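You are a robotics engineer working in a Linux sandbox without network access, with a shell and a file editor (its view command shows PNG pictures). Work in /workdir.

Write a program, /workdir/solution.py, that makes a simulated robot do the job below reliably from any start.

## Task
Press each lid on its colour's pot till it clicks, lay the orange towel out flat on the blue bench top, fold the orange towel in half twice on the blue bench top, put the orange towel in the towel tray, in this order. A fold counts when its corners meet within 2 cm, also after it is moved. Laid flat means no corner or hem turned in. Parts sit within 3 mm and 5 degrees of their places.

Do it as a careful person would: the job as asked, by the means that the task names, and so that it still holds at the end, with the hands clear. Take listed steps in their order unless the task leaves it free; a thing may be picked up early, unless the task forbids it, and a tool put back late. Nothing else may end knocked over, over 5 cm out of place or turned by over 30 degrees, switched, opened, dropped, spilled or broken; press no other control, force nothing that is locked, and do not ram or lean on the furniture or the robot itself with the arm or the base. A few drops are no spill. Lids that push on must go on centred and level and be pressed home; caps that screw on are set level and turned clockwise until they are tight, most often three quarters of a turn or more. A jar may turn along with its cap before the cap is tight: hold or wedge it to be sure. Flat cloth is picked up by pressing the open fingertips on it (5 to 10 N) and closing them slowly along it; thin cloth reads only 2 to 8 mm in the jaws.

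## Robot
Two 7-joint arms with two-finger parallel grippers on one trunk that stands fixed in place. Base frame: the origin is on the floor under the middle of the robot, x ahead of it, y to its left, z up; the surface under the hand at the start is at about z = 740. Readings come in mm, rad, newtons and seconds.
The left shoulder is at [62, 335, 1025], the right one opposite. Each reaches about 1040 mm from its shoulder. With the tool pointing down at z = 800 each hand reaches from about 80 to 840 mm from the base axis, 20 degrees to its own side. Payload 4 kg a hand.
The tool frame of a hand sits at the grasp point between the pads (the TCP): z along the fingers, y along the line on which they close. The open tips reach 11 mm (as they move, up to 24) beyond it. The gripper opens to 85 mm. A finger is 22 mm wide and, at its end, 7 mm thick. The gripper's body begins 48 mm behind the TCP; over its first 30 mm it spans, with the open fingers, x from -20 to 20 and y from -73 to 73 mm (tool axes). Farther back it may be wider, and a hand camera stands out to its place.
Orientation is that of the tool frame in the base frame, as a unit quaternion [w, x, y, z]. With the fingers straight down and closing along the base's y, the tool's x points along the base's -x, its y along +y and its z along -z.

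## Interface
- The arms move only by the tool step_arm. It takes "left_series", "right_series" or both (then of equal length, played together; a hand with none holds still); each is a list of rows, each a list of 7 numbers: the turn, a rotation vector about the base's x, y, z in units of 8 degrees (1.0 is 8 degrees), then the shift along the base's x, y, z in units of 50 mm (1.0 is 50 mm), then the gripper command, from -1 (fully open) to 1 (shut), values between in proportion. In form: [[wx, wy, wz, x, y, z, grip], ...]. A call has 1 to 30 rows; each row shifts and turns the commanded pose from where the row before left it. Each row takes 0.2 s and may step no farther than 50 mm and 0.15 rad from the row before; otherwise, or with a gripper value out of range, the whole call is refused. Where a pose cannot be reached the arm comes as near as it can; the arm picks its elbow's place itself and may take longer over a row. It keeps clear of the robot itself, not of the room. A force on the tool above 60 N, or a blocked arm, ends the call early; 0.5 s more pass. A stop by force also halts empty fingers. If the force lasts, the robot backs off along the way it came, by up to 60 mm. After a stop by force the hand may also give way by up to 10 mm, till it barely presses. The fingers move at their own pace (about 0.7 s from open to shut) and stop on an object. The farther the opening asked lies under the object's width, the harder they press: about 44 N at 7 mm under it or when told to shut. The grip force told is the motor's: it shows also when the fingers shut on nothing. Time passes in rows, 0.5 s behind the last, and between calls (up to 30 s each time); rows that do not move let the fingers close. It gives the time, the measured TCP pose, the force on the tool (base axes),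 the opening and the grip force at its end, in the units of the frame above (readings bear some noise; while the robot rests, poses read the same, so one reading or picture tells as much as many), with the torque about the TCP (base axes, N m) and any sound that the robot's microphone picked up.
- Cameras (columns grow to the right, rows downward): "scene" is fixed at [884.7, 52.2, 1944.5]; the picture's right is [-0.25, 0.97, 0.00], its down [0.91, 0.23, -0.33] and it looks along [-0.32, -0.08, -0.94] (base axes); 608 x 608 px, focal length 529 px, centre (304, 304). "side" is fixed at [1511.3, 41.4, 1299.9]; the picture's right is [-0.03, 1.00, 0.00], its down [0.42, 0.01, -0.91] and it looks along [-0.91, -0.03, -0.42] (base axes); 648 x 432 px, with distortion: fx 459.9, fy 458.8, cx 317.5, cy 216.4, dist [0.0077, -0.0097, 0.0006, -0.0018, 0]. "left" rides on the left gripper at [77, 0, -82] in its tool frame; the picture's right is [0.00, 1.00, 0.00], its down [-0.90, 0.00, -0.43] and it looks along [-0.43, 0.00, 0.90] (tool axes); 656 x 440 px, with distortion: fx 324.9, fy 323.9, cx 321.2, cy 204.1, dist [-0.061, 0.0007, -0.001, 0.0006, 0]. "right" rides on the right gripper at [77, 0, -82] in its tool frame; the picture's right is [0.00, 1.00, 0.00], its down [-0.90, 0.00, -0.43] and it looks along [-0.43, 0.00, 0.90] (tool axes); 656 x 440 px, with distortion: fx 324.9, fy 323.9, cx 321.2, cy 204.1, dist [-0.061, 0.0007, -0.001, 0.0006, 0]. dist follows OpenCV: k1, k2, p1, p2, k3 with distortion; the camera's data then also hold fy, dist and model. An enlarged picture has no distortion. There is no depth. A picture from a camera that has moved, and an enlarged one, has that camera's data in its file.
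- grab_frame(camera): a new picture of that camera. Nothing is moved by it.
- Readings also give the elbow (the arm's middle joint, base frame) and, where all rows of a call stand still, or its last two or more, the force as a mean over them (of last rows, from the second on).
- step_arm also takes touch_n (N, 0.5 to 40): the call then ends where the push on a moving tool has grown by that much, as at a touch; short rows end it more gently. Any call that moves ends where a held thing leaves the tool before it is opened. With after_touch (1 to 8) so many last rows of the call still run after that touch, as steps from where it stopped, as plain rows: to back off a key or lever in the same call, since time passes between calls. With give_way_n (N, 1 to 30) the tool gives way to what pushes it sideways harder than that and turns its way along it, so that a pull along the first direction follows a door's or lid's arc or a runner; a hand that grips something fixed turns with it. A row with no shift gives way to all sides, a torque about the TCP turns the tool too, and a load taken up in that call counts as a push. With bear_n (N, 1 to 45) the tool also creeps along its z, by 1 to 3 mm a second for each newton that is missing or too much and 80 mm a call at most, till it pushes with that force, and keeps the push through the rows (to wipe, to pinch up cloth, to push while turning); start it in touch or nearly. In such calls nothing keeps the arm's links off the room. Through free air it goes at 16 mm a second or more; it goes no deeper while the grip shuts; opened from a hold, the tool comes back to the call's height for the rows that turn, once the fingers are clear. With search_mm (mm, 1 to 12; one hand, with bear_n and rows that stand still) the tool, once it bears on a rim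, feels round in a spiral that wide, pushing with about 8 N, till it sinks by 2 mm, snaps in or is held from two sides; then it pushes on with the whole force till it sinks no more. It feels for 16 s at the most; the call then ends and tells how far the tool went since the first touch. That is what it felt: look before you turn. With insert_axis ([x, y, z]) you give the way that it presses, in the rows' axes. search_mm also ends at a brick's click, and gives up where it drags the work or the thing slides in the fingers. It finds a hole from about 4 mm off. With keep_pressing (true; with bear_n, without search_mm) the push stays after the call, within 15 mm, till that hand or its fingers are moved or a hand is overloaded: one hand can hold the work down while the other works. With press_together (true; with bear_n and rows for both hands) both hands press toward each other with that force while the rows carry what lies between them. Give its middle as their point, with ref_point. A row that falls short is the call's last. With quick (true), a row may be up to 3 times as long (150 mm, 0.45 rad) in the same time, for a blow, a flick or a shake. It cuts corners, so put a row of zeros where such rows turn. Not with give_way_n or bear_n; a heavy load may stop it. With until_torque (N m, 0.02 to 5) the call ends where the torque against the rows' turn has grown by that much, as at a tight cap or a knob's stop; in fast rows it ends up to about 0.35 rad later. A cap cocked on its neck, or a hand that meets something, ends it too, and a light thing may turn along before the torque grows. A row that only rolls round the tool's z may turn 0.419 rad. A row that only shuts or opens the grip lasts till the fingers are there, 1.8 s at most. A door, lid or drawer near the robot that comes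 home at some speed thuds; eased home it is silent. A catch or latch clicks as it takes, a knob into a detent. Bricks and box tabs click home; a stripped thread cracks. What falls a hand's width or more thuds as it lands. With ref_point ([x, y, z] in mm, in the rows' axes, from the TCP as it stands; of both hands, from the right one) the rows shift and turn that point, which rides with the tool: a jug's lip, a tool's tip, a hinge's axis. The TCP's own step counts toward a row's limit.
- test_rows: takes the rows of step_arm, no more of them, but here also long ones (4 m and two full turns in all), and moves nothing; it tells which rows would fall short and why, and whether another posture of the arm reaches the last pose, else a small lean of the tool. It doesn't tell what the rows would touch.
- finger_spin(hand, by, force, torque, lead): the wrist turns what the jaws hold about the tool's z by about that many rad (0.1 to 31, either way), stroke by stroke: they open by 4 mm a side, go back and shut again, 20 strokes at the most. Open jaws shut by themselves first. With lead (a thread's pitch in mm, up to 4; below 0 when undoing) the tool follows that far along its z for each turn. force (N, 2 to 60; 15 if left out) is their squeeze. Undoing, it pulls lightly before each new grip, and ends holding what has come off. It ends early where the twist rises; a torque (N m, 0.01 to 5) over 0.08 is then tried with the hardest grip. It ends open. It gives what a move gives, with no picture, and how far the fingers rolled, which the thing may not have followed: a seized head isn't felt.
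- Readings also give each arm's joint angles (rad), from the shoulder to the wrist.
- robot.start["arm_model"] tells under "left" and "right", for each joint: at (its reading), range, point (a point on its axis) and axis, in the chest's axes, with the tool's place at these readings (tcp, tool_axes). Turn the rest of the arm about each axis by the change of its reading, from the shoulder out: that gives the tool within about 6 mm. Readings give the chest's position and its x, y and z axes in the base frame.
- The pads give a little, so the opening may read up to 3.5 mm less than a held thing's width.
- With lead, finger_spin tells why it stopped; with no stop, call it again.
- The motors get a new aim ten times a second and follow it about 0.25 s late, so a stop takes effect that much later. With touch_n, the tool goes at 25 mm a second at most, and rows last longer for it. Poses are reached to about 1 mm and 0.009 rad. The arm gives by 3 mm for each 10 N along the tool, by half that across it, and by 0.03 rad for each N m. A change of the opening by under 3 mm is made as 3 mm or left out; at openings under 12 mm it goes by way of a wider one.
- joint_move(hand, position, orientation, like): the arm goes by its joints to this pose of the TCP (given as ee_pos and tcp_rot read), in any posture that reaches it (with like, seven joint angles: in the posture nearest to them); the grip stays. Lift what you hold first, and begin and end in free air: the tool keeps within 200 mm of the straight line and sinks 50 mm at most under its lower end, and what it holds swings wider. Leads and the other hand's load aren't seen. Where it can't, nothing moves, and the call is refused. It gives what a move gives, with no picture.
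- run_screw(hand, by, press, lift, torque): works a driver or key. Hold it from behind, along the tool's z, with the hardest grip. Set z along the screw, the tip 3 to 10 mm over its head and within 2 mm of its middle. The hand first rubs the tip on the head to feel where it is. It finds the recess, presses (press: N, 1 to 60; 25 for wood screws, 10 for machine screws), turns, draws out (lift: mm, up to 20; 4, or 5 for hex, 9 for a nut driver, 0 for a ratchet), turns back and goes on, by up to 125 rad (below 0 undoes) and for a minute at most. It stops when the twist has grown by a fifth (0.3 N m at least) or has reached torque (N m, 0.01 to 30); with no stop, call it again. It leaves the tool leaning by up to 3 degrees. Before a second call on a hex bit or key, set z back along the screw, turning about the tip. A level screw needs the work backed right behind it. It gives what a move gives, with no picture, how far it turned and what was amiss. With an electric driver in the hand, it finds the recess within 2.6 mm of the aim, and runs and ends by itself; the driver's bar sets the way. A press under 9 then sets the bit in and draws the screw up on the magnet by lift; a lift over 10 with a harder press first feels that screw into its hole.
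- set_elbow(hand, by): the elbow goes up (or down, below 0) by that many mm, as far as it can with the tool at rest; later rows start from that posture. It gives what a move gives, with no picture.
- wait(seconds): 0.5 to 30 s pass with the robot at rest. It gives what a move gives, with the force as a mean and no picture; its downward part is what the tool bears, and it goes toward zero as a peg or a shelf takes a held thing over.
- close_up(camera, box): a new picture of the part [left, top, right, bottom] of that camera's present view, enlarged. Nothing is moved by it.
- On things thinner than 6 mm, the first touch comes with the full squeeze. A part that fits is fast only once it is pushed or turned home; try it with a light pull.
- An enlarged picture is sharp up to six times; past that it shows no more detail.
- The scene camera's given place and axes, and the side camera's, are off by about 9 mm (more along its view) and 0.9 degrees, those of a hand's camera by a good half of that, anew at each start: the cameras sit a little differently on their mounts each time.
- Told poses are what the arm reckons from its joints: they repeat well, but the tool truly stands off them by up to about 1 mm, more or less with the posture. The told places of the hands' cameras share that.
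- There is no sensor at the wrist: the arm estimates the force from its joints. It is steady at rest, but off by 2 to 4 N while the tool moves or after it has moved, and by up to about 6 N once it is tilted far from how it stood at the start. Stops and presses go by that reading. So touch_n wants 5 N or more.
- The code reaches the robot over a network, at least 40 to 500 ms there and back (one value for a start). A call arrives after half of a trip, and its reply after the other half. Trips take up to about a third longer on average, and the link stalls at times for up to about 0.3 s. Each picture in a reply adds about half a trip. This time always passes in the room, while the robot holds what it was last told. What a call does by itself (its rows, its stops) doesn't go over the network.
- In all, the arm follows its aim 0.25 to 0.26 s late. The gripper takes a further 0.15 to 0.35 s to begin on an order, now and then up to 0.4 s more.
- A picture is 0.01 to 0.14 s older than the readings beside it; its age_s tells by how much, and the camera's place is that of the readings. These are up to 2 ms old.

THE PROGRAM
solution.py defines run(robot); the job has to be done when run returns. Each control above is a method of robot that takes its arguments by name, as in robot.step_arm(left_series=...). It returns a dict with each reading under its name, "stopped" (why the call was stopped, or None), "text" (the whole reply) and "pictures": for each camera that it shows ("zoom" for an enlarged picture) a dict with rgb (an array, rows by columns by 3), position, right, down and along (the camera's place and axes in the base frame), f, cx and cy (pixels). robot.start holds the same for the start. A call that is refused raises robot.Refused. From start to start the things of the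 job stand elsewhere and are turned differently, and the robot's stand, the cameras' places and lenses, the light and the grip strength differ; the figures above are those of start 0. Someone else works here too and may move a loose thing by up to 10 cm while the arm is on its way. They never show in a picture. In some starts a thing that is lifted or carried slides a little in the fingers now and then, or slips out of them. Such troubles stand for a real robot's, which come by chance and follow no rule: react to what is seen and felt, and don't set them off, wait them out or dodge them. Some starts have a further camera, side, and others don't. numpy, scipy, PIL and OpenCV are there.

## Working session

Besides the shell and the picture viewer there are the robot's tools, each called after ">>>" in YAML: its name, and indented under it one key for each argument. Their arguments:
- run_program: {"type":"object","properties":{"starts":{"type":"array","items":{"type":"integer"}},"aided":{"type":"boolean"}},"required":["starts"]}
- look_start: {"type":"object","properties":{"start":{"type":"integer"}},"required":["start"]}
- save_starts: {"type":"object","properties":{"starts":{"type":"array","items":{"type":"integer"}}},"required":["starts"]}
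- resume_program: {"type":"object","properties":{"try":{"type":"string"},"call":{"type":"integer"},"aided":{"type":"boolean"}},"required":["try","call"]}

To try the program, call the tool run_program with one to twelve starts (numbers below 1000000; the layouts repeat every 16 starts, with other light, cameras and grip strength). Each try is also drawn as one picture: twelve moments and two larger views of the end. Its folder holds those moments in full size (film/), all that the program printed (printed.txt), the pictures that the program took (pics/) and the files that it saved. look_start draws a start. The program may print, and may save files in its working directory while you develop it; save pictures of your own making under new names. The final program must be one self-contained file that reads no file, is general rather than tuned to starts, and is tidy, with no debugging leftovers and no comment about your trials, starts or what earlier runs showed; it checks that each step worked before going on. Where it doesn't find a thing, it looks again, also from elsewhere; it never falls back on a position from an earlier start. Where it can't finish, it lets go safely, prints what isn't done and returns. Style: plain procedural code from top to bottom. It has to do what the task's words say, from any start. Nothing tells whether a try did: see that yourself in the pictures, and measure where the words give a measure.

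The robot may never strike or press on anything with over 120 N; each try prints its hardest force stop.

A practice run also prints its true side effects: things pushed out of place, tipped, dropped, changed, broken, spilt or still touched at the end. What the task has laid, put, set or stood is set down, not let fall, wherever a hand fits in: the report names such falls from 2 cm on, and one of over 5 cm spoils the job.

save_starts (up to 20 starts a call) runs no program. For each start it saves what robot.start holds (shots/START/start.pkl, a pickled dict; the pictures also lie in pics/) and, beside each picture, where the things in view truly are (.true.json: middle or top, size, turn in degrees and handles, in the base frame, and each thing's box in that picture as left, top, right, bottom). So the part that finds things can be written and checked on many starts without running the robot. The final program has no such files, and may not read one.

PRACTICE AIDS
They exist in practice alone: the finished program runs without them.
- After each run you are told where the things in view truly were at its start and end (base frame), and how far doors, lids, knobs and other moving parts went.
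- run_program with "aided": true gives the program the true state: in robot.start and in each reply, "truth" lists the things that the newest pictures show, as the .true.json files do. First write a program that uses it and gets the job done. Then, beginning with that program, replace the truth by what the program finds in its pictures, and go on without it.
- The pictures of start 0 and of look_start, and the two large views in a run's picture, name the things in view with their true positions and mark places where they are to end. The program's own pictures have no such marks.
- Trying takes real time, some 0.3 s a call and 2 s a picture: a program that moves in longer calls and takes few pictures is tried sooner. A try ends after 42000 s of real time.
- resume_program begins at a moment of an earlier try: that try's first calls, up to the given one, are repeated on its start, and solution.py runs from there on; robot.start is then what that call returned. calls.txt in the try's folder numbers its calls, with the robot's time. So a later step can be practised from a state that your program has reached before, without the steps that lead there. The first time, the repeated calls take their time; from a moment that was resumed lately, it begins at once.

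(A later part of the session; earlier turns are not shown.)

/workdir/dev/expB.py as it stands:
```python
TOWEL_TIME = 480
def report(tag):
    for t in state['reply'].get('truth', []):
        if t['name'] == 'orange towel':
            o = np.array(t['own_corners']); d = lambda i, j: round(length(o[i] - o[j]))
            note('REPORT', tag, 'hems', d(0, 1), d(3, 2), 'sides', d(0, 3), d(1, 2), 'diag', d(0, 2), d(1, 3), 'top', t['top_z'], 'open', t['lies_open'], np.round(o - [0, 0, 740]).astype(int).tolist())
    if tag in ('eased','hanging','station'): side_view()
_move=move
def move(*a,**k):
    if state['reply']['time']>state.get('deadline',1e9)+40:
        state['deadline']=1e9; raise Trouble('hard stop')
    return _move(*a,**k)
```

View /workdir/v/a.png

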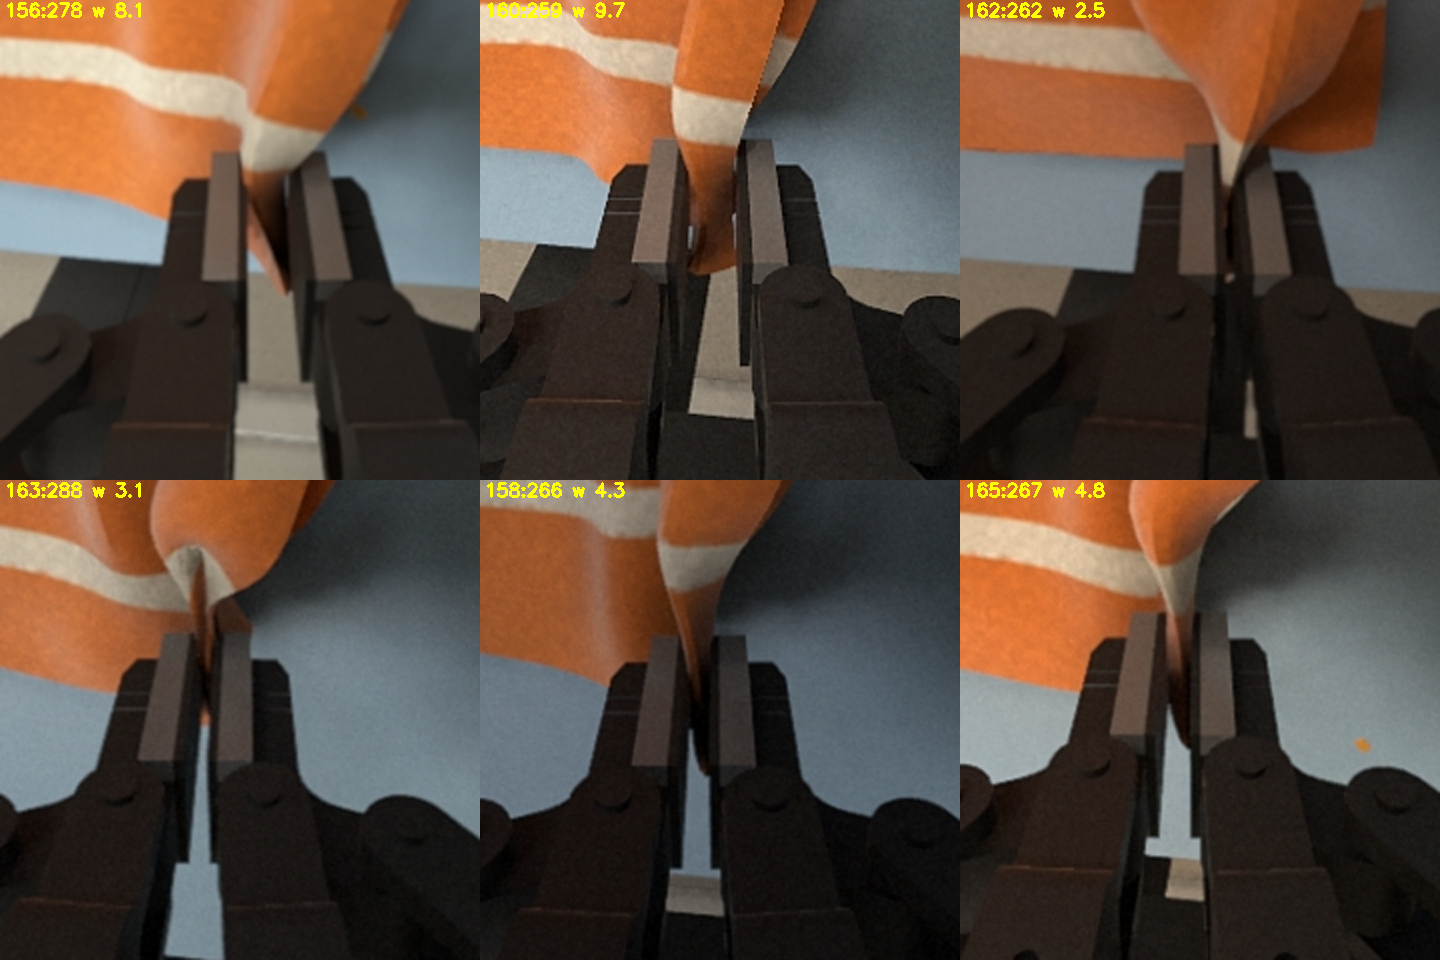

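```bash
cd /workdir && cat dev/collect.py dev/feat2.py dev/flatstat.py dev/curl2.py dev/common.py dev/lib.py; python3 build.py dev/expB.py; nproc
```

```text
"""collects top views of the twice-folded towel"""
import sys; sys.path.insert(0,'/workdir/dev')
from viz import *
import re
out=pickle.load(open('/workdir/dev/folded.pkl','rb')) if len(sys.argv)>1 else []
for run in sorted(glob.glob('/workdir/runs/'+(sys.argv[1] if len(sys.argv)>1 else '*'))):
    if int(os.path.basename(run)[:3])<60 or not os.path.exists(run+'/trace.txt'): continue
    last=None
    for l in open(run+'/trace.txt'):
        if re.match(r'\d+ grab',l) and ('overview' in l or 'look_down' in l):
            f=f"{run}/shot_{int(l.split()[0]):03d}.pkl"
            if not os.path.exists(f): continue
            d=pickle.load(open(f,'rb'))
            t=[t for t in d['truth'] or [] if t['name']=='orange towel']
            if not t: continue
            t=t[0]; o=np.array(t['own_corners']); m=max(np.linalg.norm(a-b) for a in o for b in o)
            c=d['cam']; ax=np.array(c['along']); hit=np.array(c['position'])+ax*(742-c['position'][2])/ax[2]
            if m<75 and np.linalg.norm(hit[:2]-t['centre'][:2])<130 and c['position'][2]<1220:
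                if not any(np.abs(o-p[2]).max()<1.5 for p in out): out.append((f,m,o))
pickle.dump(out,open('/workdir/dev/folded.pkl','wb'))
print(len(out))
for f,m,o in out: print(f[14:],round(m),o[:,2].min())
import sys; sys.path.insert(0,'/workdir/dev')
from viz import *
from solution import *
D=[d for d in pickle.load(open('/workdir/dev/folded.pkl','rb'))]
cache='/workdir/dev/plans2.pkl'
PL=pickle.load(open(cache,'rb')) if os.path.exists(cache) else {}
for f,m,o in D:
    if f not in PL:
        v=shot(f); p=s.plan_of(v,742 if o[:,2].min()<744.5 else 746); PL[f]=p['outline']
pickle.dump(PL,open(cache,'wb'))
def feats(plan):
    sh=shape_of(plan); along=sh['along']
    pts=plan['outline']@np.column_stack([along,left_of(along)])
    hem=pts[pts[:,0]<pts[:,0].min()+50]
    # own frame from the hem's middle part
    lo,hi=hem[:,1].min(),hem[:,1].max()
    cor=hem[hem[:,1]<lo+60]
    r=[]
    for k in (.2,.3,.4):
        r.append(length(cor[np.argmin(cor@[1,k])]-cor[np.argmin(cor@[k,1])]))
    gap=(cor.sum(1).min()-cor.min(0).sum())
    return sh,hi-lo,r,gap
if __name__=='__main__':
  for f,m,o in sorted(D,key=lambda d:d[1]):
    if int(f[14:17])<int(sys.argv[1]): continue
    sh,W,r,gap=feats({'outline':PL[f]}); along=sh['along']; hem=left_of(along)
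    print(f[14:17],f[23:26],f[-7:-4],'T' if o[:,2].min()>744.5 else ' ','most %2.0f'%m,'y %2.0f x %2.0f z %2.0f'%(np.ptp(o[:,:2]@hem),np.ptp(o[:,:2]@along),np.ptp(o[:,2])),'| W %3.0f'%W,'step %3.0f %3.0f %3.0f gap %3.0f'%(*r,gap),np.round(sh['sizes']),np.round(sh['ends']),np.round(sh['gaps']),round(sh['stray'],1))
import sys,glob,numpy as np
sys.path.insert(0,'/workdir/dev')
from fold2stat import calls,f
for run in sorted(sum((glob.glob('/workdir/runs/'+g) for g in sys.argv[1:]),[])):
    try: C=calls(run)
    except Exception as e: continue
    hist=[]
    for i,c in enumerate(C):
        for n in c['notes']:
            if n.startswith('keeper'): hist.append('K')
            if n.startswith('ACTION') and '[[' in n: hist.append('h')
            if n.startswith('covered'): hist.append('L')
            if n.startswith('ACTION smooth'): hist.append('s')
            if n=='STAGE flat':
                o=c['tw']; near=np.argsort(o[:,0])[:2]; far=np.argsort(o[:,0])[2:]
                T,t=near[np.argsort(o[near,1])]; B,b=far[np.argsort(o[far,1])]
                d=lambda i,j:np.linalg.norm(o[i]-o[j])
                line=f"{run[-12:]}@{c['n']} {''.join(hist)[-8:]:>8} z T{o[T,2]:3.0f} t{o[t,2]:3.0f} B{o[B,2]:3.0f} b{o[b,2]:3.0f} hems {d(T,t):.0f} {d(B,b):.0f} sides {d(T,B):.0f} {d(t,b):.0f} diag {d(T,b)-d(t,B):3.0f}"
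                for e in C[i+1:]:
                    if 'STAGE flat' in e['notes']: break
                    o=e['tw']
                    if 'STAGE fold1' in e['notes']: line+=f" | B-T {f(o[B]-o[T])} b-t {f(o[b]-o[t])}"
                    if 'STAGE fold2' in e['notes']: line+=f" | MOST {max(np.linalg.norm(u-v) for u in o for v in o):.0f}"
                print(line); hist=[]
import sys; sys.path.insert(0,'/workdir/dev')
from viz import *
ims=[]
for run in sorted(sum((glob.glob('/workdir/runs/'+g) for g in sys.argv[1:]),[])):
    prev=None
    for f in sorted(glob.glob(run+'/shot_*.pkl')):
        d=pickle.load(open(f,'rb'))
        if 'overview' in ' '.join(d['who']) or 'look_down' in d['who']: prev=f
        if 'corner_stands_up' in d['who']:
            a=shot(prev); b=shot(f); pa=s.plan_of(a); pb=s.plan_of(b); sh=s.shape_of(pa); al=sh['along']; lf=s.left_of(al)
            c=min(sh['corners'],key=lambda c:c@(al+lf)); o=np.array(b['truth']['orange towel']['own_corners']); near=o[np.linalg.norm(o[:,:2]-c,axis=1)<45]
            def prof(p):
                q=(p['outline']-c)@np.column_stack([al,lf]); q=q[q[:,0]<60]
                return np.array([-q[np.abs(q[:,1]-y)<3,0].min() if (np.abs(q[:,1]-y)<3).any() else np.nan for y in (0,5,10,15,20,30,40,60,80,100)])
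            print(b['name'],'z',near[:,2]-740,np.round(prof(pb)-prof(pa)),np.round(prof(pb)))
            im=np.ascontiguousarray((pb['rgb'][...,::-1]*255).astype(np.uint8)); k=3; cc=(c-s.PLAN_ORIGIN)[::-1]
            for p in pa['outline']: im[int(p[0]-s.PLAN_ORIGIN[0]),int(p[1]-s.PLAN_ORIGIN[1])]=(255,0,0)
            im=cv2.warpAffine(im,np.array([[k,0,80-k*cc[0]],[0,k,100-k*cc[1]]]),(320,260)); cv2.putText(im,b['name']+' z%d'%(near[:,2].max()-740),(4,16),0,.5,(0,255,255),2); ims.append(im)
grid(ims,5)
def truth(name):
    for t in state['reply'].get('truth',[]):
        if t['name']==name: return t
def own(): return np.array(truth('orange towel')['own_corners'])
def dev_zone():
    import os,json,glob
    n=int(os.getcwd().split('start')[-1]); state['n']=n; T={}
    for f in sorted(glob.glob(f'/workdir/shots/{n%16}/pics/*.true.json')):
        d=json.load(open(f)); T.update({t['name']:t for t in (d if isinstance(d,list) else d['things'])})
    b=T['blue bench top']['top']; t=T['tray']; a=np.radians(t['yaw'])
    edge=t['top'][1]-120*abs(np.sin(a))-150*abs(np.cos(a))
    state['near']=b[0]-359; state['middle']=(edge+b[1]-270)/2; state['T']=T; state['rack']=(np.array([state['near']+199,b[1]-300]),heading(0),np.array([152,30]))
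    state['tray']=(np.array(t['top'][:2]),heading(wrap(t['yaw']+90,180)),np.array([150,120])); state['twist']={h:180 for h in HANDS}; state['deadline']=1e9
def dev_start(robot,resume=False):
    import pickle
    robot = Trace(robot); globals()['note'] = robot.note
    if resume:
        state.update(robot=robot,reply=robot.start,told='')
        for h in HANDS:
            aim[h]=pose((0,0),0,bearing(h,reading(h,'ee_pos'))+180,0 if thickness(h)<12 else thickness(h)); adopt_measured_pose(h)
    else: take_over(robot)
    dev_zone(); M=pickle.load(open('/workdir/dev/mounts.pkl','rb'))
    if state['n'] in M: mount.update(M[state['n']])
    elif not resume: survey()
def rel(tag,mid=None,line=None):
    if mid is None: mid,_,line=held_line()
    o=own(); a=heading(line); note('REL',tag,[(round((p[:2]-mid)@a),round((p[:2]-mid)@left_of(a)),round(p[2]-740)) for p in o],'most',round(max(length(p-q) for p in o for q in o)),'flat',round(max(length((p-q)[:2]) for p in o for q in o)),'top',truth('orange towel')['top_z'],[(thickness(h),float(reading(h,'grasp_force')),float(reading(h,'ft_force')[2])) for h in HANDS])
def pics():
    for h in HANDS: state['robot'].grab_frame(camera=h)
    side_view()
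def slant_pose(hand,target,distance,extra,turn=0):
    out=bearing(hand,target)+turn; at=pose((0,0),0,out+180,OPEN,(23+extra)*heading(out))
    at[:3]=target-tool_axes(at)@(CAMERA_PLACE+distance*SIGHT_LINE); return at
def zoom(hand,target,half=55):
    v=snap(hand); c=to_pixels(v,target)[0]; c=np.clip(c,[half*1.5,half],[655-half*1.5,439-half])
    state['robot'].close_up(camera=hand,box=[int(c[0]-half*1.5),int(c[1]-half),int(c[0]+half*1.5),int(c[1]+half)])
def moved(tag,o0):
    note('MOVED',tag,np.round(own()-o0).astype(int).tolist(),'top',truth('orange towel')['top_z'],[(thickness(h),float(reading(h,'grasp_force'))) for h in HANDS],np.round(fingertips('right'),1))
def side_zoom(target,half=45):
    if 'side' not in state['cams']: return
    p=state['cams']['side']; d=np.array(target)-p['position']; z=d@np.array(p['along'])
    c=np.array([p['cx']+p['f']*(d@np.array(p['right']))/z,p['cy']+p['f']*(d@np.array(p['down']))/z])
    state['robot'].close_up(camera='side',box=[int(c[0]-half*1.5),int(c[1]-half),int(c[0]+half*1.5),int(c[1]+half)])
def cams(robot):
    state['cams']={}
    for c in ('side','scene'):
        try: state['cams'][c]=state['robot'].grab_frame(camera=c)['pictures'][c]
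        except state['robot'].Refused: pass
import numpy as np, cv2, time
from scipy.spatial.transform import Rotation as Rot, Slerp

HANDS=('left','right')
SHOULDER={'left':np.array([62.,335,1025]),'right':np.array([62.,-335,1025])}
DOWN=np.diag([-1.,1,-1])
class S: pass
def init(robot):
    S.robot=robot; S.last=robot.start
    S.pos={};S.rot={};S.grip={}
    for h in HANDS:
        sync(h); w=S.last[h+'_gripper_width']
        S.grip[h]=0.0 if w<10 else w
    S.t0=time.time()
def quat(q): return Rot.from_quat([q[1],q[2],q[3],q[0]]).as_matrix()
def sync(h):
    S.pos[h]=np.array(S.last[h+'_ee_pos'],float); S.rot[h]=quat(S.last[h+'_tcp_rot'])
def rz(d): return Rot.from_euler('z',d,degrees=True).as_matrix()
def rv(axis,d):
    a=np.array(axis,float); return Rot.from_rotvec(a/np.linalg.norm(a)*np.radians(d)).as_matrix()
def down(yaw): return rz(yaw)@DOWN
def gcmd(w): return float(np.clip(1-2*w/85,-1,1))
def rep(tag=''):
    r=S.last
    print(f"[{tag}] t={r['time']} real={time.time()-S.t0:.0f} stop={r['stopped']}", *[f"\n   {h[0]} p={r[h+'_ee_pos']} cmd={np.round(S.pos[h],1).tolist()} F={r[h+'_ft_force']} w={r[h+'_gripper_width']} gf={r[h+'_grasp_force']} q={r[h+'_joint angles']}" for h in HANDS])
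    extra=[l for l in r['text'].split('\n') if not any(l.startswith(p) for p in('time','left_','right_','chest')) and 'joints allow' not in l]
    if extra: print('   ',extra)
def towel(r=None):
    for t in (r or S.last).get('truth',[]):
        if t['name']=='orange towel': return t
def play(tracks,**kw):
    """tracks: hand -> list of (pos, rot, width)"""
    n=max(len(t) for t in tracks.values())
    for i in range(0,n,30):
        args={}
        for h,t in tracks.items():
            t=list(t)+[t[-1]]*(n-len(t))
            rows=[];p,R=S.pos[h],S.rot[h]
            for q,Q,w in t[i:i+30]:
                rows.append([*(np.degrees(Rot.from_matrix(Q@R.T).as_rotvec())/8),*((np.array(q)-p)/50),gcmd(w)])
                p,R=np.array(q,float),Q
            S.pos[h],S.rot[h],S.grip[h]=p,R,w
            args[h+'_series']=[[float(v) for v in r] for r in rows]
        S.last=S.robot.step_arm(**args,**kw)
        if S.last['stopped'] or kw.get('bear_n') or kw.get('touch_n'):
            for h in tracks: sync(h)
        if S.last['stopped']: break
        if 'out of reach' in S.last['text']:
            for h in tracks: sync(h)
            break
    return S.last
def line(p0,R0,w0,p1,R1,w1,n):
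    d=Rot.from_matrix(R1@R0.T).as_rotvec()
    return [(p0+(np.array(p1)-p0)*k/n,Rot.from_rotvec(d*k/n).as_matrix()@R0,w0+(w1-w0)*k/n) for k in range(1,n+1)]
def legs(ways,step=45,turn=8):
    """ways: list of dict hand->(pos,rot,width); None keeps"""
    hs={h for w in ways for h in w if h in HANDS}
    cur={h:(S.pos[h],S.rot[h],S.grip[h]) for h in hs}; tr={h:[] for h in hs}
    for w in ways:
        nx={h:tuple(c if v is None else v for c,v in zip(cur[h],w.get(h,(None,)*3))) for h in hs}
        n=max([w.get('n',1)]+[int(np.ceil(max(np.linalg.norm(np.array(nx[h][0])-cur[h][0])/w.get('step',step),np.degrees(Rot.from_matrix(nx[h][1]@cur[h][1].T).magnitude())/turn)-1e-6)) for h in hs])
        for h in hs:
            tr[h]+=line(*cur[h],*nx[h],n); cur[h]=(np.array(nx[h][0],float),nx[h][1],nx[h][2])
    return tr
def go(*ways,step=45,**kw): return play(legs(ways,step),**kw)
def mv(h,p=None,R=None,w=None,step=45,n=1,**kw): return go({h:(p,R,w),'n':n},step=step,**kw)
def pic(c):
    r=S.robot.grab_frame(camera=c); S.seen=r; return r['pictures'][c]
def zoom(c,box):
    r=S.robot.close_up(camera=c,box=[int(b) for b in box]); S.seen=r; return r['pictures']['zoom']
def project(c,P):
    P=np.atleast_2d(P)-c['position']; z=P@c['along']; x=P@c['right']/z; y=P@c['down']/z
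    k1,k2,p1,p2,k3=c.get('dist',np.zeros(5)); r2=x*x+y*y; g=1+k1*r2+k2*r2**2+k3*r2**3
    return np.stack([c['cx']+c['f']*(x*g+2*p1*x*y+p2*(r2+2*x*x)),c['cy']+c.get('fy',c['f'])*(y*g+p1*(r2+2*y*y)+2*p2*x*y)],1)
def zoom_at(cam,P,rad):
    c=S.cams[cam] if hasattr(S,'cams') and cam in S.cams else None
    if cam in HANDS:
        R=quat(S.last[cam+'_tcp_rot']); p=np.array(S.last[cam+'_ee_pos'])
        c=dict(position=p+R@[77,0,-82],right=R@[0,1,0],down=R@[-.902,0,-.431],along=R@[-.431,0,.902],f=324.9,cx=321.2,cy=204.1); H,W=440,656
    else: H,W=c['rgb'].shape[:2]
    u,v=project(c,P)[0]; s=rad*c['f']/((np.array(P)-c['position'])@c['along'])
    return zoom(cam,[max(0,u-s*W/H),max(0,v-s),min(W,u+s*W/H),min(H,v+s)])
def cams(start):
    import pickle
    S.cams={k:v for k,v in pickle.load(open(f'/workdir/shots/{start}/start.pkl','rb'))['pictures'].items() if k not in HANDS}
def aim(z,x):
    z=np.array(z,float);z/=np.linalg.norm(z);x=np.array(x,float);x-=z*(x@z);x/=np.linalg.norm(x)
    return np.stack([x,np.cross(z,x),z],1)

import pickle
def log(tag,cam):
    r=S.seen
    S.n=getattr(S,'n',0)+1
    pickle.dump(dict(tag=tag,cam=cam,truth=r.get('truth'),state={k:v for k,v in S.last.items() if k not in('pictures','text')}),open(f'log_{S.n:02d}_{tag}.pkl','wb'))
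def tw(tag=''):
    t=towel(); print(f"  <{tag}> t={S.last['time']} real={time.time()-S.t0:.0f} own={np.round(t['own_corners']).astype(int).tolist()} open={t['lies_open']} top={t['top_z']} w={S.last['left_gripper_width']},{S.last['right_gripper_width']} err={[round(float(np.linalg.norm(S.pos[h]-S.last[h+'_ee_pos'])),1) for h in HANDS]} F={S.last['left_ft_force']},{S.last['right_ft_force']} {S.last['stopped'] or ''}")
    return np.array(t['own_corners'])
def thing(name):
    for t in S.last['truth']:
        if t['name']==name: return t
def unit(v): v=np.array(v,float); return v/np.linalg.norm(v)
def azim(h,p): d=np.array(p)[:2]-SHOULDER[h][:2]; return np.degrees(np.arctan2(d[1],d[0]))
def reach_ok(h,p,R,dmax=705,bmax=105):
    w=np.array(p)-310*R[:,2]-SHOULDER[h]; D=np.linalg.norm(w)
    if D>dmax: return False
    r=np.hypot(*w[:2]); el=np.arctan2(w[2],r)-np.arccos(np.clip((314.3**2+D*D-420.8**2)/(2*314.3*D),-1,1))
    f=np.array([*(w[:2]/r*np.cos(el)),np.sin(el)])
    return np.degrees(np.arccos(f@R[:,2]))<bmax
def lean(h,p,R):
    a=np.radians(azim(h,p)); ax=[np.sin(a),-np.cos(a),0]
    for t in range(0,91,2):
        Q=rv(ax,t)@R
        if reach_ok(h,p,Q): return Q
    return Q
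def yaw_for(h,p,d,pref=180):
    """yaw whose closing line lies along d, nearest to azimuth+pref"""
    y=np.degrees(np.arctan2(d[1],d[0]))-90; c=azim(h,p)+pref
    return c+(y-c+90)%180-90

def home(h,p,yaw=180):
    R=down(yaw); q=Rot.from_matrix(R).as_quat(); a=-np.radians(azim(h,p))
    S.last=S.robot.joint_move(hand=h,position=list(map(float,p)),orientation=[q[3],*q[:3]],like=[a,.45,0,1.5,0,1.2,0]); sync(h)
def rays(c,uv):
    K=np.array([[c['f'],0,c['cx']],[0,c.get('fy',c['f']),c['cy']],[0,0,1]])
    xy=cv2.undistortPoints(np.array(uv,float).reshape(-1,1,2),K,np.array(c.get('dist',np.zeros(5)),float)).reshape(-1,2)
    return xy[:,:1]*c['right']+xy[:,1:]*c['down']+c['along']
def onplane(c,uv,z):
    d=rays(c,uv); return c['position']+d*((z-c['position'][2])/d[:,2:])
HUES={'red':1,'yellow':48,'green':110,'purple':268}
def blobs(c,name):
    hsv=cv2.cvtColor(cv2.GaussianBlur(c['rgb'],(0,0),.8).astype(np.float32)/255,cv2.COLOR_RGB2HSV)
    m=(np.abs((hsv[...,0]-HUES[name]+180)%360-180)<(9 if name in('red','yellow') else 25))&(hsv[...,1]>(.55 if name=='yellow' else .42))&(hsv[...,2]>.1)
    m=cv2.morphologyEx(m.astype(np.uint8),cv2.MORPH_OPEN,np.ones((3,3),np.uint8))
    return [k[:,0].astype(float) for k in cv2.findContours(m,cv2.RETR_EXTERNAL,cv2.CHAIN_APPROX_NONE)[0] if cv2.contourArea(k)>150]
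def circle(P):
    s=np.linalg.lstsq(np.c_[2*P[:,:2],np.ones(len(P))],(P[:,:2]**2).sum(1),rcond=None)[0]; r=np.sqrt(s[2]+s[:2]@s[:2])
    return s[:2],r,np.std(np.linalg.norm(P[:,:2]-s[:2],axis=1))
1734 lines
2
```

```bash
cd /workdir && python3 dev/flatstat.py '108*' '112*' '113*' | cut -c1-200
```

```text
108_start144@224       KL z T  1 t  4 B  5 b  1 hems 294 286 sides 436 433 diag   7 | B-T (  4   0  -3) b-t (  2  -1  -5) | MOST 11
108_start145@261       KL z T  1 t  1 B  9 b  4 hems 298 290 sides 436 435 diag   1 | B-T (  1  -1  -1) b-t (  3  -3  -1) | MOST 10
108_start146@270   hLshLs z T 19 t  2 B  1 b  1 hems 289 293 sides 427 434 diag -12 | B-T ( -6  -9 -15) b-t ( -1  -4  -3) | MOST 40
108_start149@226       KL z T  2 t  1 B 12 b  4 hems 296 287 sides 433 433 diag   4 | B-T (  6   2  -2) b-t (  4   0  -1) | MOST 11
108_start149@393      KhL z T  7 t  1 B  7 b  4 hems 292 287 sides 429 434 diag  -1
108_start150@311   KKLshL z T  1 t  4 B  1 b  1 hems 293 292 sides 433 436 diag   2 | B-T (  2  -2  -1) b-t (  5   2  -1) | MOST 246
108_start151@279      KhL z T  1 t  1 B  1 b 16 hems 291 284 sides 429 429 diag  -8 | B-T (  3  -3  -1) b-t (  2   1  -1) | MOST 20
108_start152@303      KKL z T  2 t  1 B 12 b  2 hems 296 287 sides 433 433 diag   3 | B-T (  7  -1  -7) b-t (  6  -2  -1) | MOST 275
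108_start153@218       KL z T  1 t  1 B  1 b  9 hems 290 286 sides 437 435 diag   1 | B-T (  2  -2  -1) b-t (  4   0  -1) | MOST 19
108_start154@228       KL z T  1 t  1 B  3 b  4 hems 292 288 sides 436 436 diag  -2 | B-T (  2  -3  -1) b-t (  2  -1  -1) | MOST 9
108_start155@265      KKL z T  1 t  1 B  9 b  1 hems 294 282 sides 434 435 diag  13 | B-T (  8   7   0) b-t (  4   6   0) | MOST 38
112_start138@241       KL z T  1 t  1 B  2 b  1 hems 291 288 sides 435 436 diag   3 | B-T (  2  -4  -1) b-t (  2   0  -1) | MOST 21
112_start139@278     KKhL z T  1 t  1 B  1 b  1 hems 294 288 sides 435 434 diag  -2 | B-T (  4  -4   0) b-t (  2  -4  -1) | MOST 22
112_start140@251       KL z T  1 t  2 B 13 b  1 hems 295 285 sides 431 434 diag   6 | B-T (  2  -2  -1) b-t (  2  -3  -3) | MOST 18
112_start141@265     KKLs z T  1 t  1 B  8 b 22 hems 296 286 sides 435 425 diag  -2 | B-T (  2   1  -3) b-t (  3   0  -1) | MOST 30
112_start143@220       KL z T  2 t  1 B 12 b  2 hems 296 289 sides 434 435 diag   1 | B-T (  3   1  -4) b-t (  3  -2  -1) | MOST 38
112_start144@237       KL z T  1 t  1 B  6 b  1 hems 293 289 sides 436 434 diag   6 | B-T (  6  -1  -2) b-t (  2  -2  -1) | MOST 12
112_start144@371       KL z T  2 t  1 B 11 b  1 hems 295 290 sides 435 437 diag   4 | B-T (  2  -2  -3) b-t (  3   1  -2)
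112_start146@246       hL z T  6 t  2 B  1 b  1 hems 295 290 sides 433 435 diag   5 | B-T (  4   4  -7) b-t (  1   2  -2) | MOST 136
112_start146@420      KLs z T 24 t  5 B  1 b  1 hems 275 294 sides 407 428 diag  -0
112_start150@282      KKL z T  5 t  1 B 12 b  1 hems 295 274 sides 430 437 diag  -8 | B-T (  3 -19  -7) b-t (-19 -26   2)
112_start151@248       KL z T  9 t  1 B  9 b  2 hems 293 290 sides 432 436 diag  -6 | B-T ( -3  -5  -9) b-t (  2  -2  -2) | MOST 22
112_start152@232       KL z T  1 t  1 B 10 b  1 hems 298 278 sides 436 436 diag   0 | B-T (  5   3  -1) b-t (  8  -2  -1) | MOST 23
112_start153@281     KKLs z T  1 t  1 B 21 b  1 hems 296 273 sides 427 436 diag  24 | B-T (  2  10   0) b-t ( 10  10   0) | MOST 35
112_start155@285    KKLhL z T  1 t  1 B  2 b  1 hems 294 291 sides 436 437 diag  -8 | B-T (  2  -5  -1) b-t (  4  -5  -1) | MOST 30
113_start156@241       KL z T  1 t  2 B 15 b  3 hems 294 287 sides 432 433 diag   9 | B-T (  9  -2  -2) b-t (  1  -2  -3) | MOST 19
113_start157@287     KKhL z T  1 t  5 B  1 b  1 hems 290 284 sides 429 436 diag  16
113_start158@231       KL z T  1 t  5 B  1 b  1 hems 295 293 sides 436 433 diag  -1 | B-T (  5  -1  -2) b-t (  7  -1  -5) | MOST 19
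113_start159@276       KL z T  3 t  1 B 17 b  1 hems 295 290 sides 426 436 diag  13 | B-T (  6  -1  -4) b-t (  4  -3  -1) | MOST 8
113_start160@222       KL z T  1 t  1 B 10 b 18 hems 292 280 sides 433 422 diag  -9 | B-T (  5  -6  -3) b-t (  3  -3  -1) | MOST 20
113_start161@244       KL z T  1 t  1 B  9 b  2 hems 296 286 sides 436 433 diag   1 | B-T (  2   1  -2) b-t (  3  -1  -1) | MOST 119
113_start162@228       hL z T  7 t  2 B  1 b  1 hems 295 291 sides 433 436 diag   3 | B-T (  2   5  -8) b-t (  1   3  -2) | MOST 134
113_start163@253       KL z T  1 t  1 B 15 b  4 hems 288 288 sides 427 432 diag   4 | B-T (  2  -4   0) b-t (  5   3   0) | MOST 75
113_start164@329     KKKL z T  1 t  9 B  9 b  5 hems 291 285 sides 433 425 diag  10
113_start165@232       KL z T  1 t  1 B 11 b  3 hems 296 288 sides 433 432 diag   5 | B-T (  6   2  -2) b-t (  4   0  -2) | MOST 32
113_start166@274      KKL z T  1 t  7 B  1 b  1 hems 295 289 sides 436 434 diag  -1 | B-T (  4  -1  -3) b-t (  5  -2  -4) | MOST 14
113_start167@242       KL z T  1 t  1 B 11 b  2 hems 296 290 sides 435 432 diag   4 | B-T (  3   2  -2) b-t (  4  -1  -1) | MOST 9
```

```bash
cd /workdir && python3 dev/collect.py '112*' | head -1; python3 dev/collect.py '113*' | head -1; python3 dev/feat2.py 100 | cut -c1-170
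```

```text
88
101
113 159 366   most  8 y  5 x  7 z  3 | W 143 step   8   8   4 gap  10 [211. 141.] [2. 5.] [1. 0. 3. 8.] 3.6
112 138 324 T most  9 y  6 x  7 z  6 | W 149 step  11  11   6 gap   6 [206. 143.] [1. 9.] [1. 2. 5. 7.] 2.2
113 167 332   most  9 y  9 x  4 z  5 | W 150 step   9   9   9 gap   9 [211. 144.] [11.  3.] [0. 0. 4. 7.] 4.0
108 154 286   most  9 y  9 x  5 z  3 | W 146 step  13  13  13 gap   9 [208. 143.] [14.  1.] [2. 0. 4. 2.] 1.3
108 145 319   most 10 y  8 x  6 z  3 | W 147 step  14  14  14 gap  13 [211. 142.] [5. 5.] [1. 0. 8. 1.] 3.8
108 144 282   most 11 y  9 x  6 z  3 | W 146 step  18  14  14 gap  13 [210. 144.] [3. 2.] [2. 1. 6. 8.] 3.6
108 149 284   most 11 y 10 x  9 z  6 | W 151 step  15   8   5 gap   6 [209. 146.] [5. 6.] [2. 1. 3. 1.] 1.7
112 144 295   most 12 y 10 x  7 z  4 | W 147 step  62  24  17 gap  22 [218. 145.] [15. 17.] [ 1.  2.  6. 24.] 3.2
113 166 391 T most 12 y  5 x 10 z  4 | W 148 step  14  14  12 gap   9 [215. 146.] [1. 3.] [ 3.  1.  5. 11.] 1.3
108 149 305 T most 13 y 12 x  2 z  8 | W 136 step  21  11   3 gap   9 [208. 142.] [ 5. 17.] [7. 2. 4. 3.] 2.5
113 166 365   most 14 y  7 x 12 z  3 | W 145 step   9   9   6 gap  12 [217. 145.] [9. 4.] [3. 1. 5. 2.] 1.4
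113 159 390 T most 14 y  9 x 10 z  5 | W 148 step  19  19  16 gap  11 [200. 143.] [8. 3.] [ 3.  1.  7. 16.] 3.2
113 167 356 T most 15 y 12 x  8 z  6 | W 153 step  18  18  16 gap  11 [207. 145.] [5. 3.] [3. 0. 7. 1.] 1.4
107 140 068 T most 16 y 14 x 11 z 10 | W 156 step  20  20  18 gap  13 [214. 146.] [13. 24.] [ 2.  1. 14.  2.] 2.7
105 140 058   most 17 y 16 x 11 z  8 | W 143 step  17  17   6 gap   9 [217. 145.] [ 4. 11.] [1. 4. 4. 6.] 1.7
108 154 306 T most 17 y 15 x  7 z  6 | W 140 step  20  20  18 gap  13 [210. 144.] [ 5. 10.] [7. 4. 8. 1.] 2.3
112 140 320   most 18 y 12 x 16 z  2 | W 145 step  24  24   8 gap  10 [215. 142.] [16.  3.] [ 0.  2.  3. 10.] 3.0
113 160 378 T most 18 y 13 x  8 z 12 | W 158 step  19  17  17 gap   9 [208. 147.] [ 1. 16.] [1. 7. 7. 7.] 1.7
113 158 322   most 19 y 15 x 11 z  3 | W 147 step  20  20  11 gap   9 [217. 144.] [7. 0.] [4. 1. 5. 2.] 1.4
108 144 305 T most 19 y 13 x 12 z  7 | W 151 step  21  21  21 gap  14 [201. 146.] [28.  4.] [10.  1. 10.  3.] 3.3
108 153 276   most 19 y 18 x  6 z  3 | W 148 step  23  23   1 gap   9 [210. 141.] [21.  2.] [8. 1. 4. 3.] 1.5
108 145 339 T most 19 y 16 x  9 z  6 | W 154 step  23  21  21 gap  14 [199. 145.] [16. 13.] [ 3.  0. 12. 10.] 2.2
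113 156 351   most 19 y 13 x  6 z 16 | W 152 step  21  21  18 gap  13 [213. 145.] [11. 12.] [ 1.  1. 10.  2.] 4.0
108 151 357 T most 20 y 15 x 15 z 14 | W 156 step  22  22  22 gap  11 [212. 145.] [26. 25.] [ 1.  1. 13.  2.] 2.8
113 160 353   most 20 y 16 x  8 z 11 | W 157 step  16   4   4 gap   8 [216. 146.] [ 8. 12.] [1. 8. 4. 5.] 2.7
108 151 337   most 20 y 20 x 10 z 11 | W 155 step   4   4   4 gap   5 [212. 147.] [13. 10.] [2. 5. 1. 0.] 1.3
105 140 036   most 20 y 20 x 11 z  9 | W 151 step  23   4   4 gap   9 [218. 146.] [2. 1.] [2. 2. 4. 2.] 1.6
112 138 299   most 21 y 10 x 18 z  2 | W 143 step   9   9   9 gap   7 [211. 139.] [1. 3.] [2. 2. 3. 0.] 3.2
103 140 044   most 21 y 10 x  6 z 20 | W 147 step   4   4   4 gap   3 [217. 134.] [14.  8.] [1. 2. 0. 4.] 2.4
104 140 057   most 21 y 17 x 14 z  7 | W 149 step  21  18   4 gap   9 [218. 148.] [5. 2.] [1. 3. 5. 6.] 1.6
112 139 338   most 22 y 12 x 18 z  2 | W 154 step  30  30  30 gap  17 [218. 147.] [23. 12.] [ 0.  2. 12.  8.] 2.6
112 151 305   most 22 y 19 x  8 z 17 | W 151 step   9   9   9 gap   9 [213. 142.] [2. 9.] [ 2.  3.  3. 11.] 3.2
112 152 289   most 23 y 21 x 16 z  2 | W 153 step  25  25   4 gap   9 [207. 141.] [ 2. 22.] [1. 1. 8. 1.] 1.8
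107 140 036   most 23 y 20 x 12 z  8 | W 152 step   4   4   4 gap   8 [217. 147.] [2. 3.] [2. 2. 4. 1.] 1.5
113 158 360 T most 24 y 16 x 17 z  5 | W 155 step  25  25  25 gap  18 [216. 147.] [ 6. 12.] [ 4.  0. 14.  6.] 1.6
104 140 036   most 24 y 19 x 16 z 10 | W 152 step   6   6   4 gap   8 [218. 148.] [4. 2.] [2. 3. 3. 4.] 1.2
106 140 036   most 25 y 22 x 17 z 11 | W 152 step  25   8   8 gap  10 [218. 146.] [4. 3.] [2. 1. 5. 1.] 1.5
113 165 347 T most 29 y 21 x 23 z 10 | W 153 step  32  32  30 gap  21 [215. 149.] [4. 9.] [ 8.  1. 21.  7.] 2.1
112 141 326   most 30 y 24 x 16 z  8 | W 153 step  38  34  34 gap  18 [211. 147.] [1. 0.] [ 2.  1. 10.  0.] 1.5
112 155 362   most 30 y 30 x 11 z  3 | W 160 step  25  25  23 gap  13 [208. 144.] [18. 28.] [ 9.  9.  7. 15.] 6.5
113 165 323   most 32 y 31 x 17 z  3 | W 145 step  22   8   8 gap   9 [210. 144.] [14.  5.] [3. 0. 3. 2.] 1.3
112 153 339   most 35 y 31 x 18 z  5 | W 158 step  37  13  13 gap  15 [219. 148.] [0. 7.] [0. 1. 6. 1.] 1.6
108 146 348 T most 37 y 25 x 21 z 22 | W 150 step  14   7   7 gap   9 [220. 143.] [ 5. 18.] [ 7.  1. 11.  8.] 3.1
112 143 314   most 38 y 28 x 25 z  2 | W 150 step  40  40  40 gap  22 [211. 146.] [4. 6.] [ 7.  4. 11.  3.] 2.7
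108 155 322   most 38 y 36 x 29 z  6 | W 156 step  41  41  41 gap  16 [220. 148.] [ 0. 13.] [ 4.  2. 12.  2.] 2.2
108 146 327   most 40 y 27 x 12 z 29 | W 148 step  25   5   5 gap   9 [216. 146.] [9. 0.] [3. 1. 5. 0.] 1.2
```

```bash
cd /workdir && python3 dev/curl2.py '112*' '113*' | cut -c1-200
```

```text
s138:241 z [1.] [13. -3. -3. -2.  1.  3.  2. -4. -2.  0.] [-8. -6. -6. -5. -1.  3.  1. -5. -3. -1.]
s138:303 z [3. 2. 2. 4.] [-1. -3. -3. -2.  0.  1. -1.  1.  5. 13.] [-3. -3. -3. -2.  1.  2.  0.  2.  6. 14.]
s139:278 z [1.] [4. 4. 4. 5. 4. 2. 1. 1. 2. 3.] [3. 4. 4. 6. 5. 3. 1. 2. 3. 5.]
s140:251 z [1.] [1. 1. 2. 2. 2. 2. 1. 1. 2. 0.] [-1. -1.  0.  0.  0.  0. -1.  0.  1. -0.]
s141:265 z [1.] [-2.  0.  0.  0.  0.  0.  0.  0.  3.  4.] [-19.  -1.  -1.  -1.  -1.  -1.  -2.  -2.   2.   2.]
s143:220 z [2.] [4. 3. 3. 4. 4. 3. 1. 3. 3. 2.] [3. 3. 3. 4. 4. 3. 1. 3. 3. 3.]
s144:237 z [1.] [ 6.  1.  0.  0.  0.  0. -1.  7.  0.  2.] [-1. -0. -1. -1. -2. -3. -5.  7. -1.  1.]
s144:371 z [2.] [ 4.  4.  5.  5.  4.  0. -0.  5.  1.  0.] [ 1.  3.  4.  4.  3. -2. -3.  5. -0. -1.]
s146:246 z [6.] [ 4.  5.  5.  4.  3.  0. -1.  1.  2. -1.] [ 4.  6.  6.  4.  3. -1. -3. -0.  3. -2.]
s146:420 z [24.] [-58.   5.   7.   6.   3.   1.  -1.  -1.  -1.  -1.] [-59.   6.   9.   8.   4.   1.  -1.  -1.  -0.  -1.]
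s150:282 z [5.] [ 6.  6.  6.  6.  6.  5.  2.  2. -0.  1.] [6. 6. 6. 6. 6. 5. 2. 3. 3. 4.]
s151:248 z [9.] [6. 6. 5. 2. 1. 1. 3. 1. 1. 1.] [4. 6. 5. 3. 1. 1. 3. 1. 2. 1.]
s151:309 z [ 3.  1.  1. 18.] [11. 18. 17. 13. 10.  5.  5.  6.  7.  5.] [ 8. 16. 16. 13. 10.  7.  8.  9. 11.  9.]
s152:232 z [1.] [2. 1. 2. 2. 2. 2. 1. 1. 3. 1.] [-2. -2. -1. -1. -1. -0. -1. -0.  2.  1.]
s153:281 z [1.] [16.  0.  0.  1.  1.  2.  3.  0.  3.  2.] [-4. -2. -2. -2. -1. -0.  1. -2.  1.  1.]
s155:285 z [1.] [2. 2. 2. 3. 3. 2. 2. 1. 3. 5.] [-1.  1.  2.  3.  3.  2.  1.  1.  5.  7.]
s156:241 z [1.] [0. 1. 1. 2. 2. 2. 1. 3. 0. 1.] [-1. -0. -0.  1.  1.  0. -1.  2. -1. -0.]
s156:355 z [ 4.  4.  1. 17.] [ 2. -1.  0. 17. 17. 12.  6.  9. 11.  8.] [-9. -7. -1. 17. 17. 12.  6. 10. 11.  8.]
s157:287 z [1.] [ 5.  1.  1.  2.  5.  8.  6. -0.  0.  2.] [-18.  -0.   0.   2.   5.   9.   5.  -3.  -2.  -1.]
s158:231 z [1.] [1. 0. 0. 1. 2. 2. 1. 1. 4. 0.] [-1. -0. -0.  1.  2.  2.  1.  0.  4. -0.]
s158:326 z [1. 4. 3. 1.] [ 3.  8.  8.  8.  8.  6.  6.  7. 11.  5.] [-1.  5.  7.  8.  8.  6.  5.  7. 10.  4.]
s159:276 z [3.] [4. 4. 4. 4. 4. 4. 3. 1. 4. 3.] [3. 4. 4. 4. 3. 3. 2. 0. 4. 3.]
s159:370 z [4. 1. 1. 4.] [ 6.  9.  9.  8.  7.  4.  5.  9.  9. 12.] [ 3.  8.  8.  8.  7.  6.  8. 12. 13. 17.]
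s160:222 z [1.] [-3.  1.  1.  0.  0.  0. -0.  7.  0.  1.] [-19.  -2.  -2.  -3.  -3.  -3.  -4.   7.   0.   1.]
s160:357 z [ 7. 12.  1.  8.] [ 9.  9.  8.  9. 11. 11.  5.  5.  4.  7.] [ 6.  7.  7. 10. 11. 12.  7.  8.  6. 10.]
s161:244 z [1.] [3. 3. 3. 3. 4. 3. 3. 2. 4. 4.] [0. 0. 1. 1. 2. 2. 1. 1. 4. 4.]
s161:343 z [1.] [8. 6. 3. 2. 1. 1. 3. 2. 5. 2.] [ -7.  -9. -11. -11. -10.  -6.   1.  59.  63.  56.]
s162:228 z [7.] [10.  8.  6.  5.  3.  1.  1.  2.  2.  2.] [10.  9.  7.  6.  4.  1.  1.  1.  2.  2.]
s162:419 z [1. 1. 2.] [11. 11. 10.  8.  6.  4.  3.  7.  4.  4.] [10. 11. 11.  9.  8.  5.  6. 12. 11. 14.]
s163:253 z [1.] [ 4.  6. 10. 11. 10.  3.  1. -1. -0.  1.] [-5.  1.  6.  7.  7.  2.  0. -2. -1.  0.]
s163:348 z [3. 3. 1.] [ 5.  5.  4.  3.  6.  6.  8. -0. -2. -1.] [ 1.  1. -0. -1.  3.  5.  9. 32. 28. 26.]
s164:329 z [1.] [19.  5.  4.  4.  4.  4.  6.  8.  7.  3.] [1. 1. 1. 1. 1. 2. 3. 6. 5. 1.]
s165:232 z [1.] [3. 3. 3. 3. 3. 4. 5. 3. 2. 3.] [1. 2. 2. 2. 2. 3. 5. 3. 1. 3.]
s165:327 z [4. 2. 1. 1.] [ 4.  8. 12. 12. 10.  7.  7.  9.  6.  9.] [ 2.  9. 13. 13. 11.  9. 10. 11.  8. 13.]
s166:274 z [1.] [-21.   1.   1.   1.   1.   1.   3.   3.   2.   3.] [-25.  -1.  -1.  -1.  -1.  -1.   1.   3.   1.   2.]
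s166:369 z [1. 3. 4. 1.] [-18.   5.   8.   9.   8.   5.   6.  10.   8.  10.] [-23.   3.   7.   8.   8.   6.   9.  12.  10.  13.]
s167:242 z [1.] [-1. -0.  0.  0.  0.  2.  4.  1. -1.  0.] [-3. -1. -1. -1. -1. -0.  3. -0. -2. -1.]
s167:336 z [5. 3. 1. 6.] [0. 6. 8. 8. 9. 7. 8. 8. 7. 8.] [-4.  5.  8.  8.  9.  7.  9.  9.  8.  8.]
```

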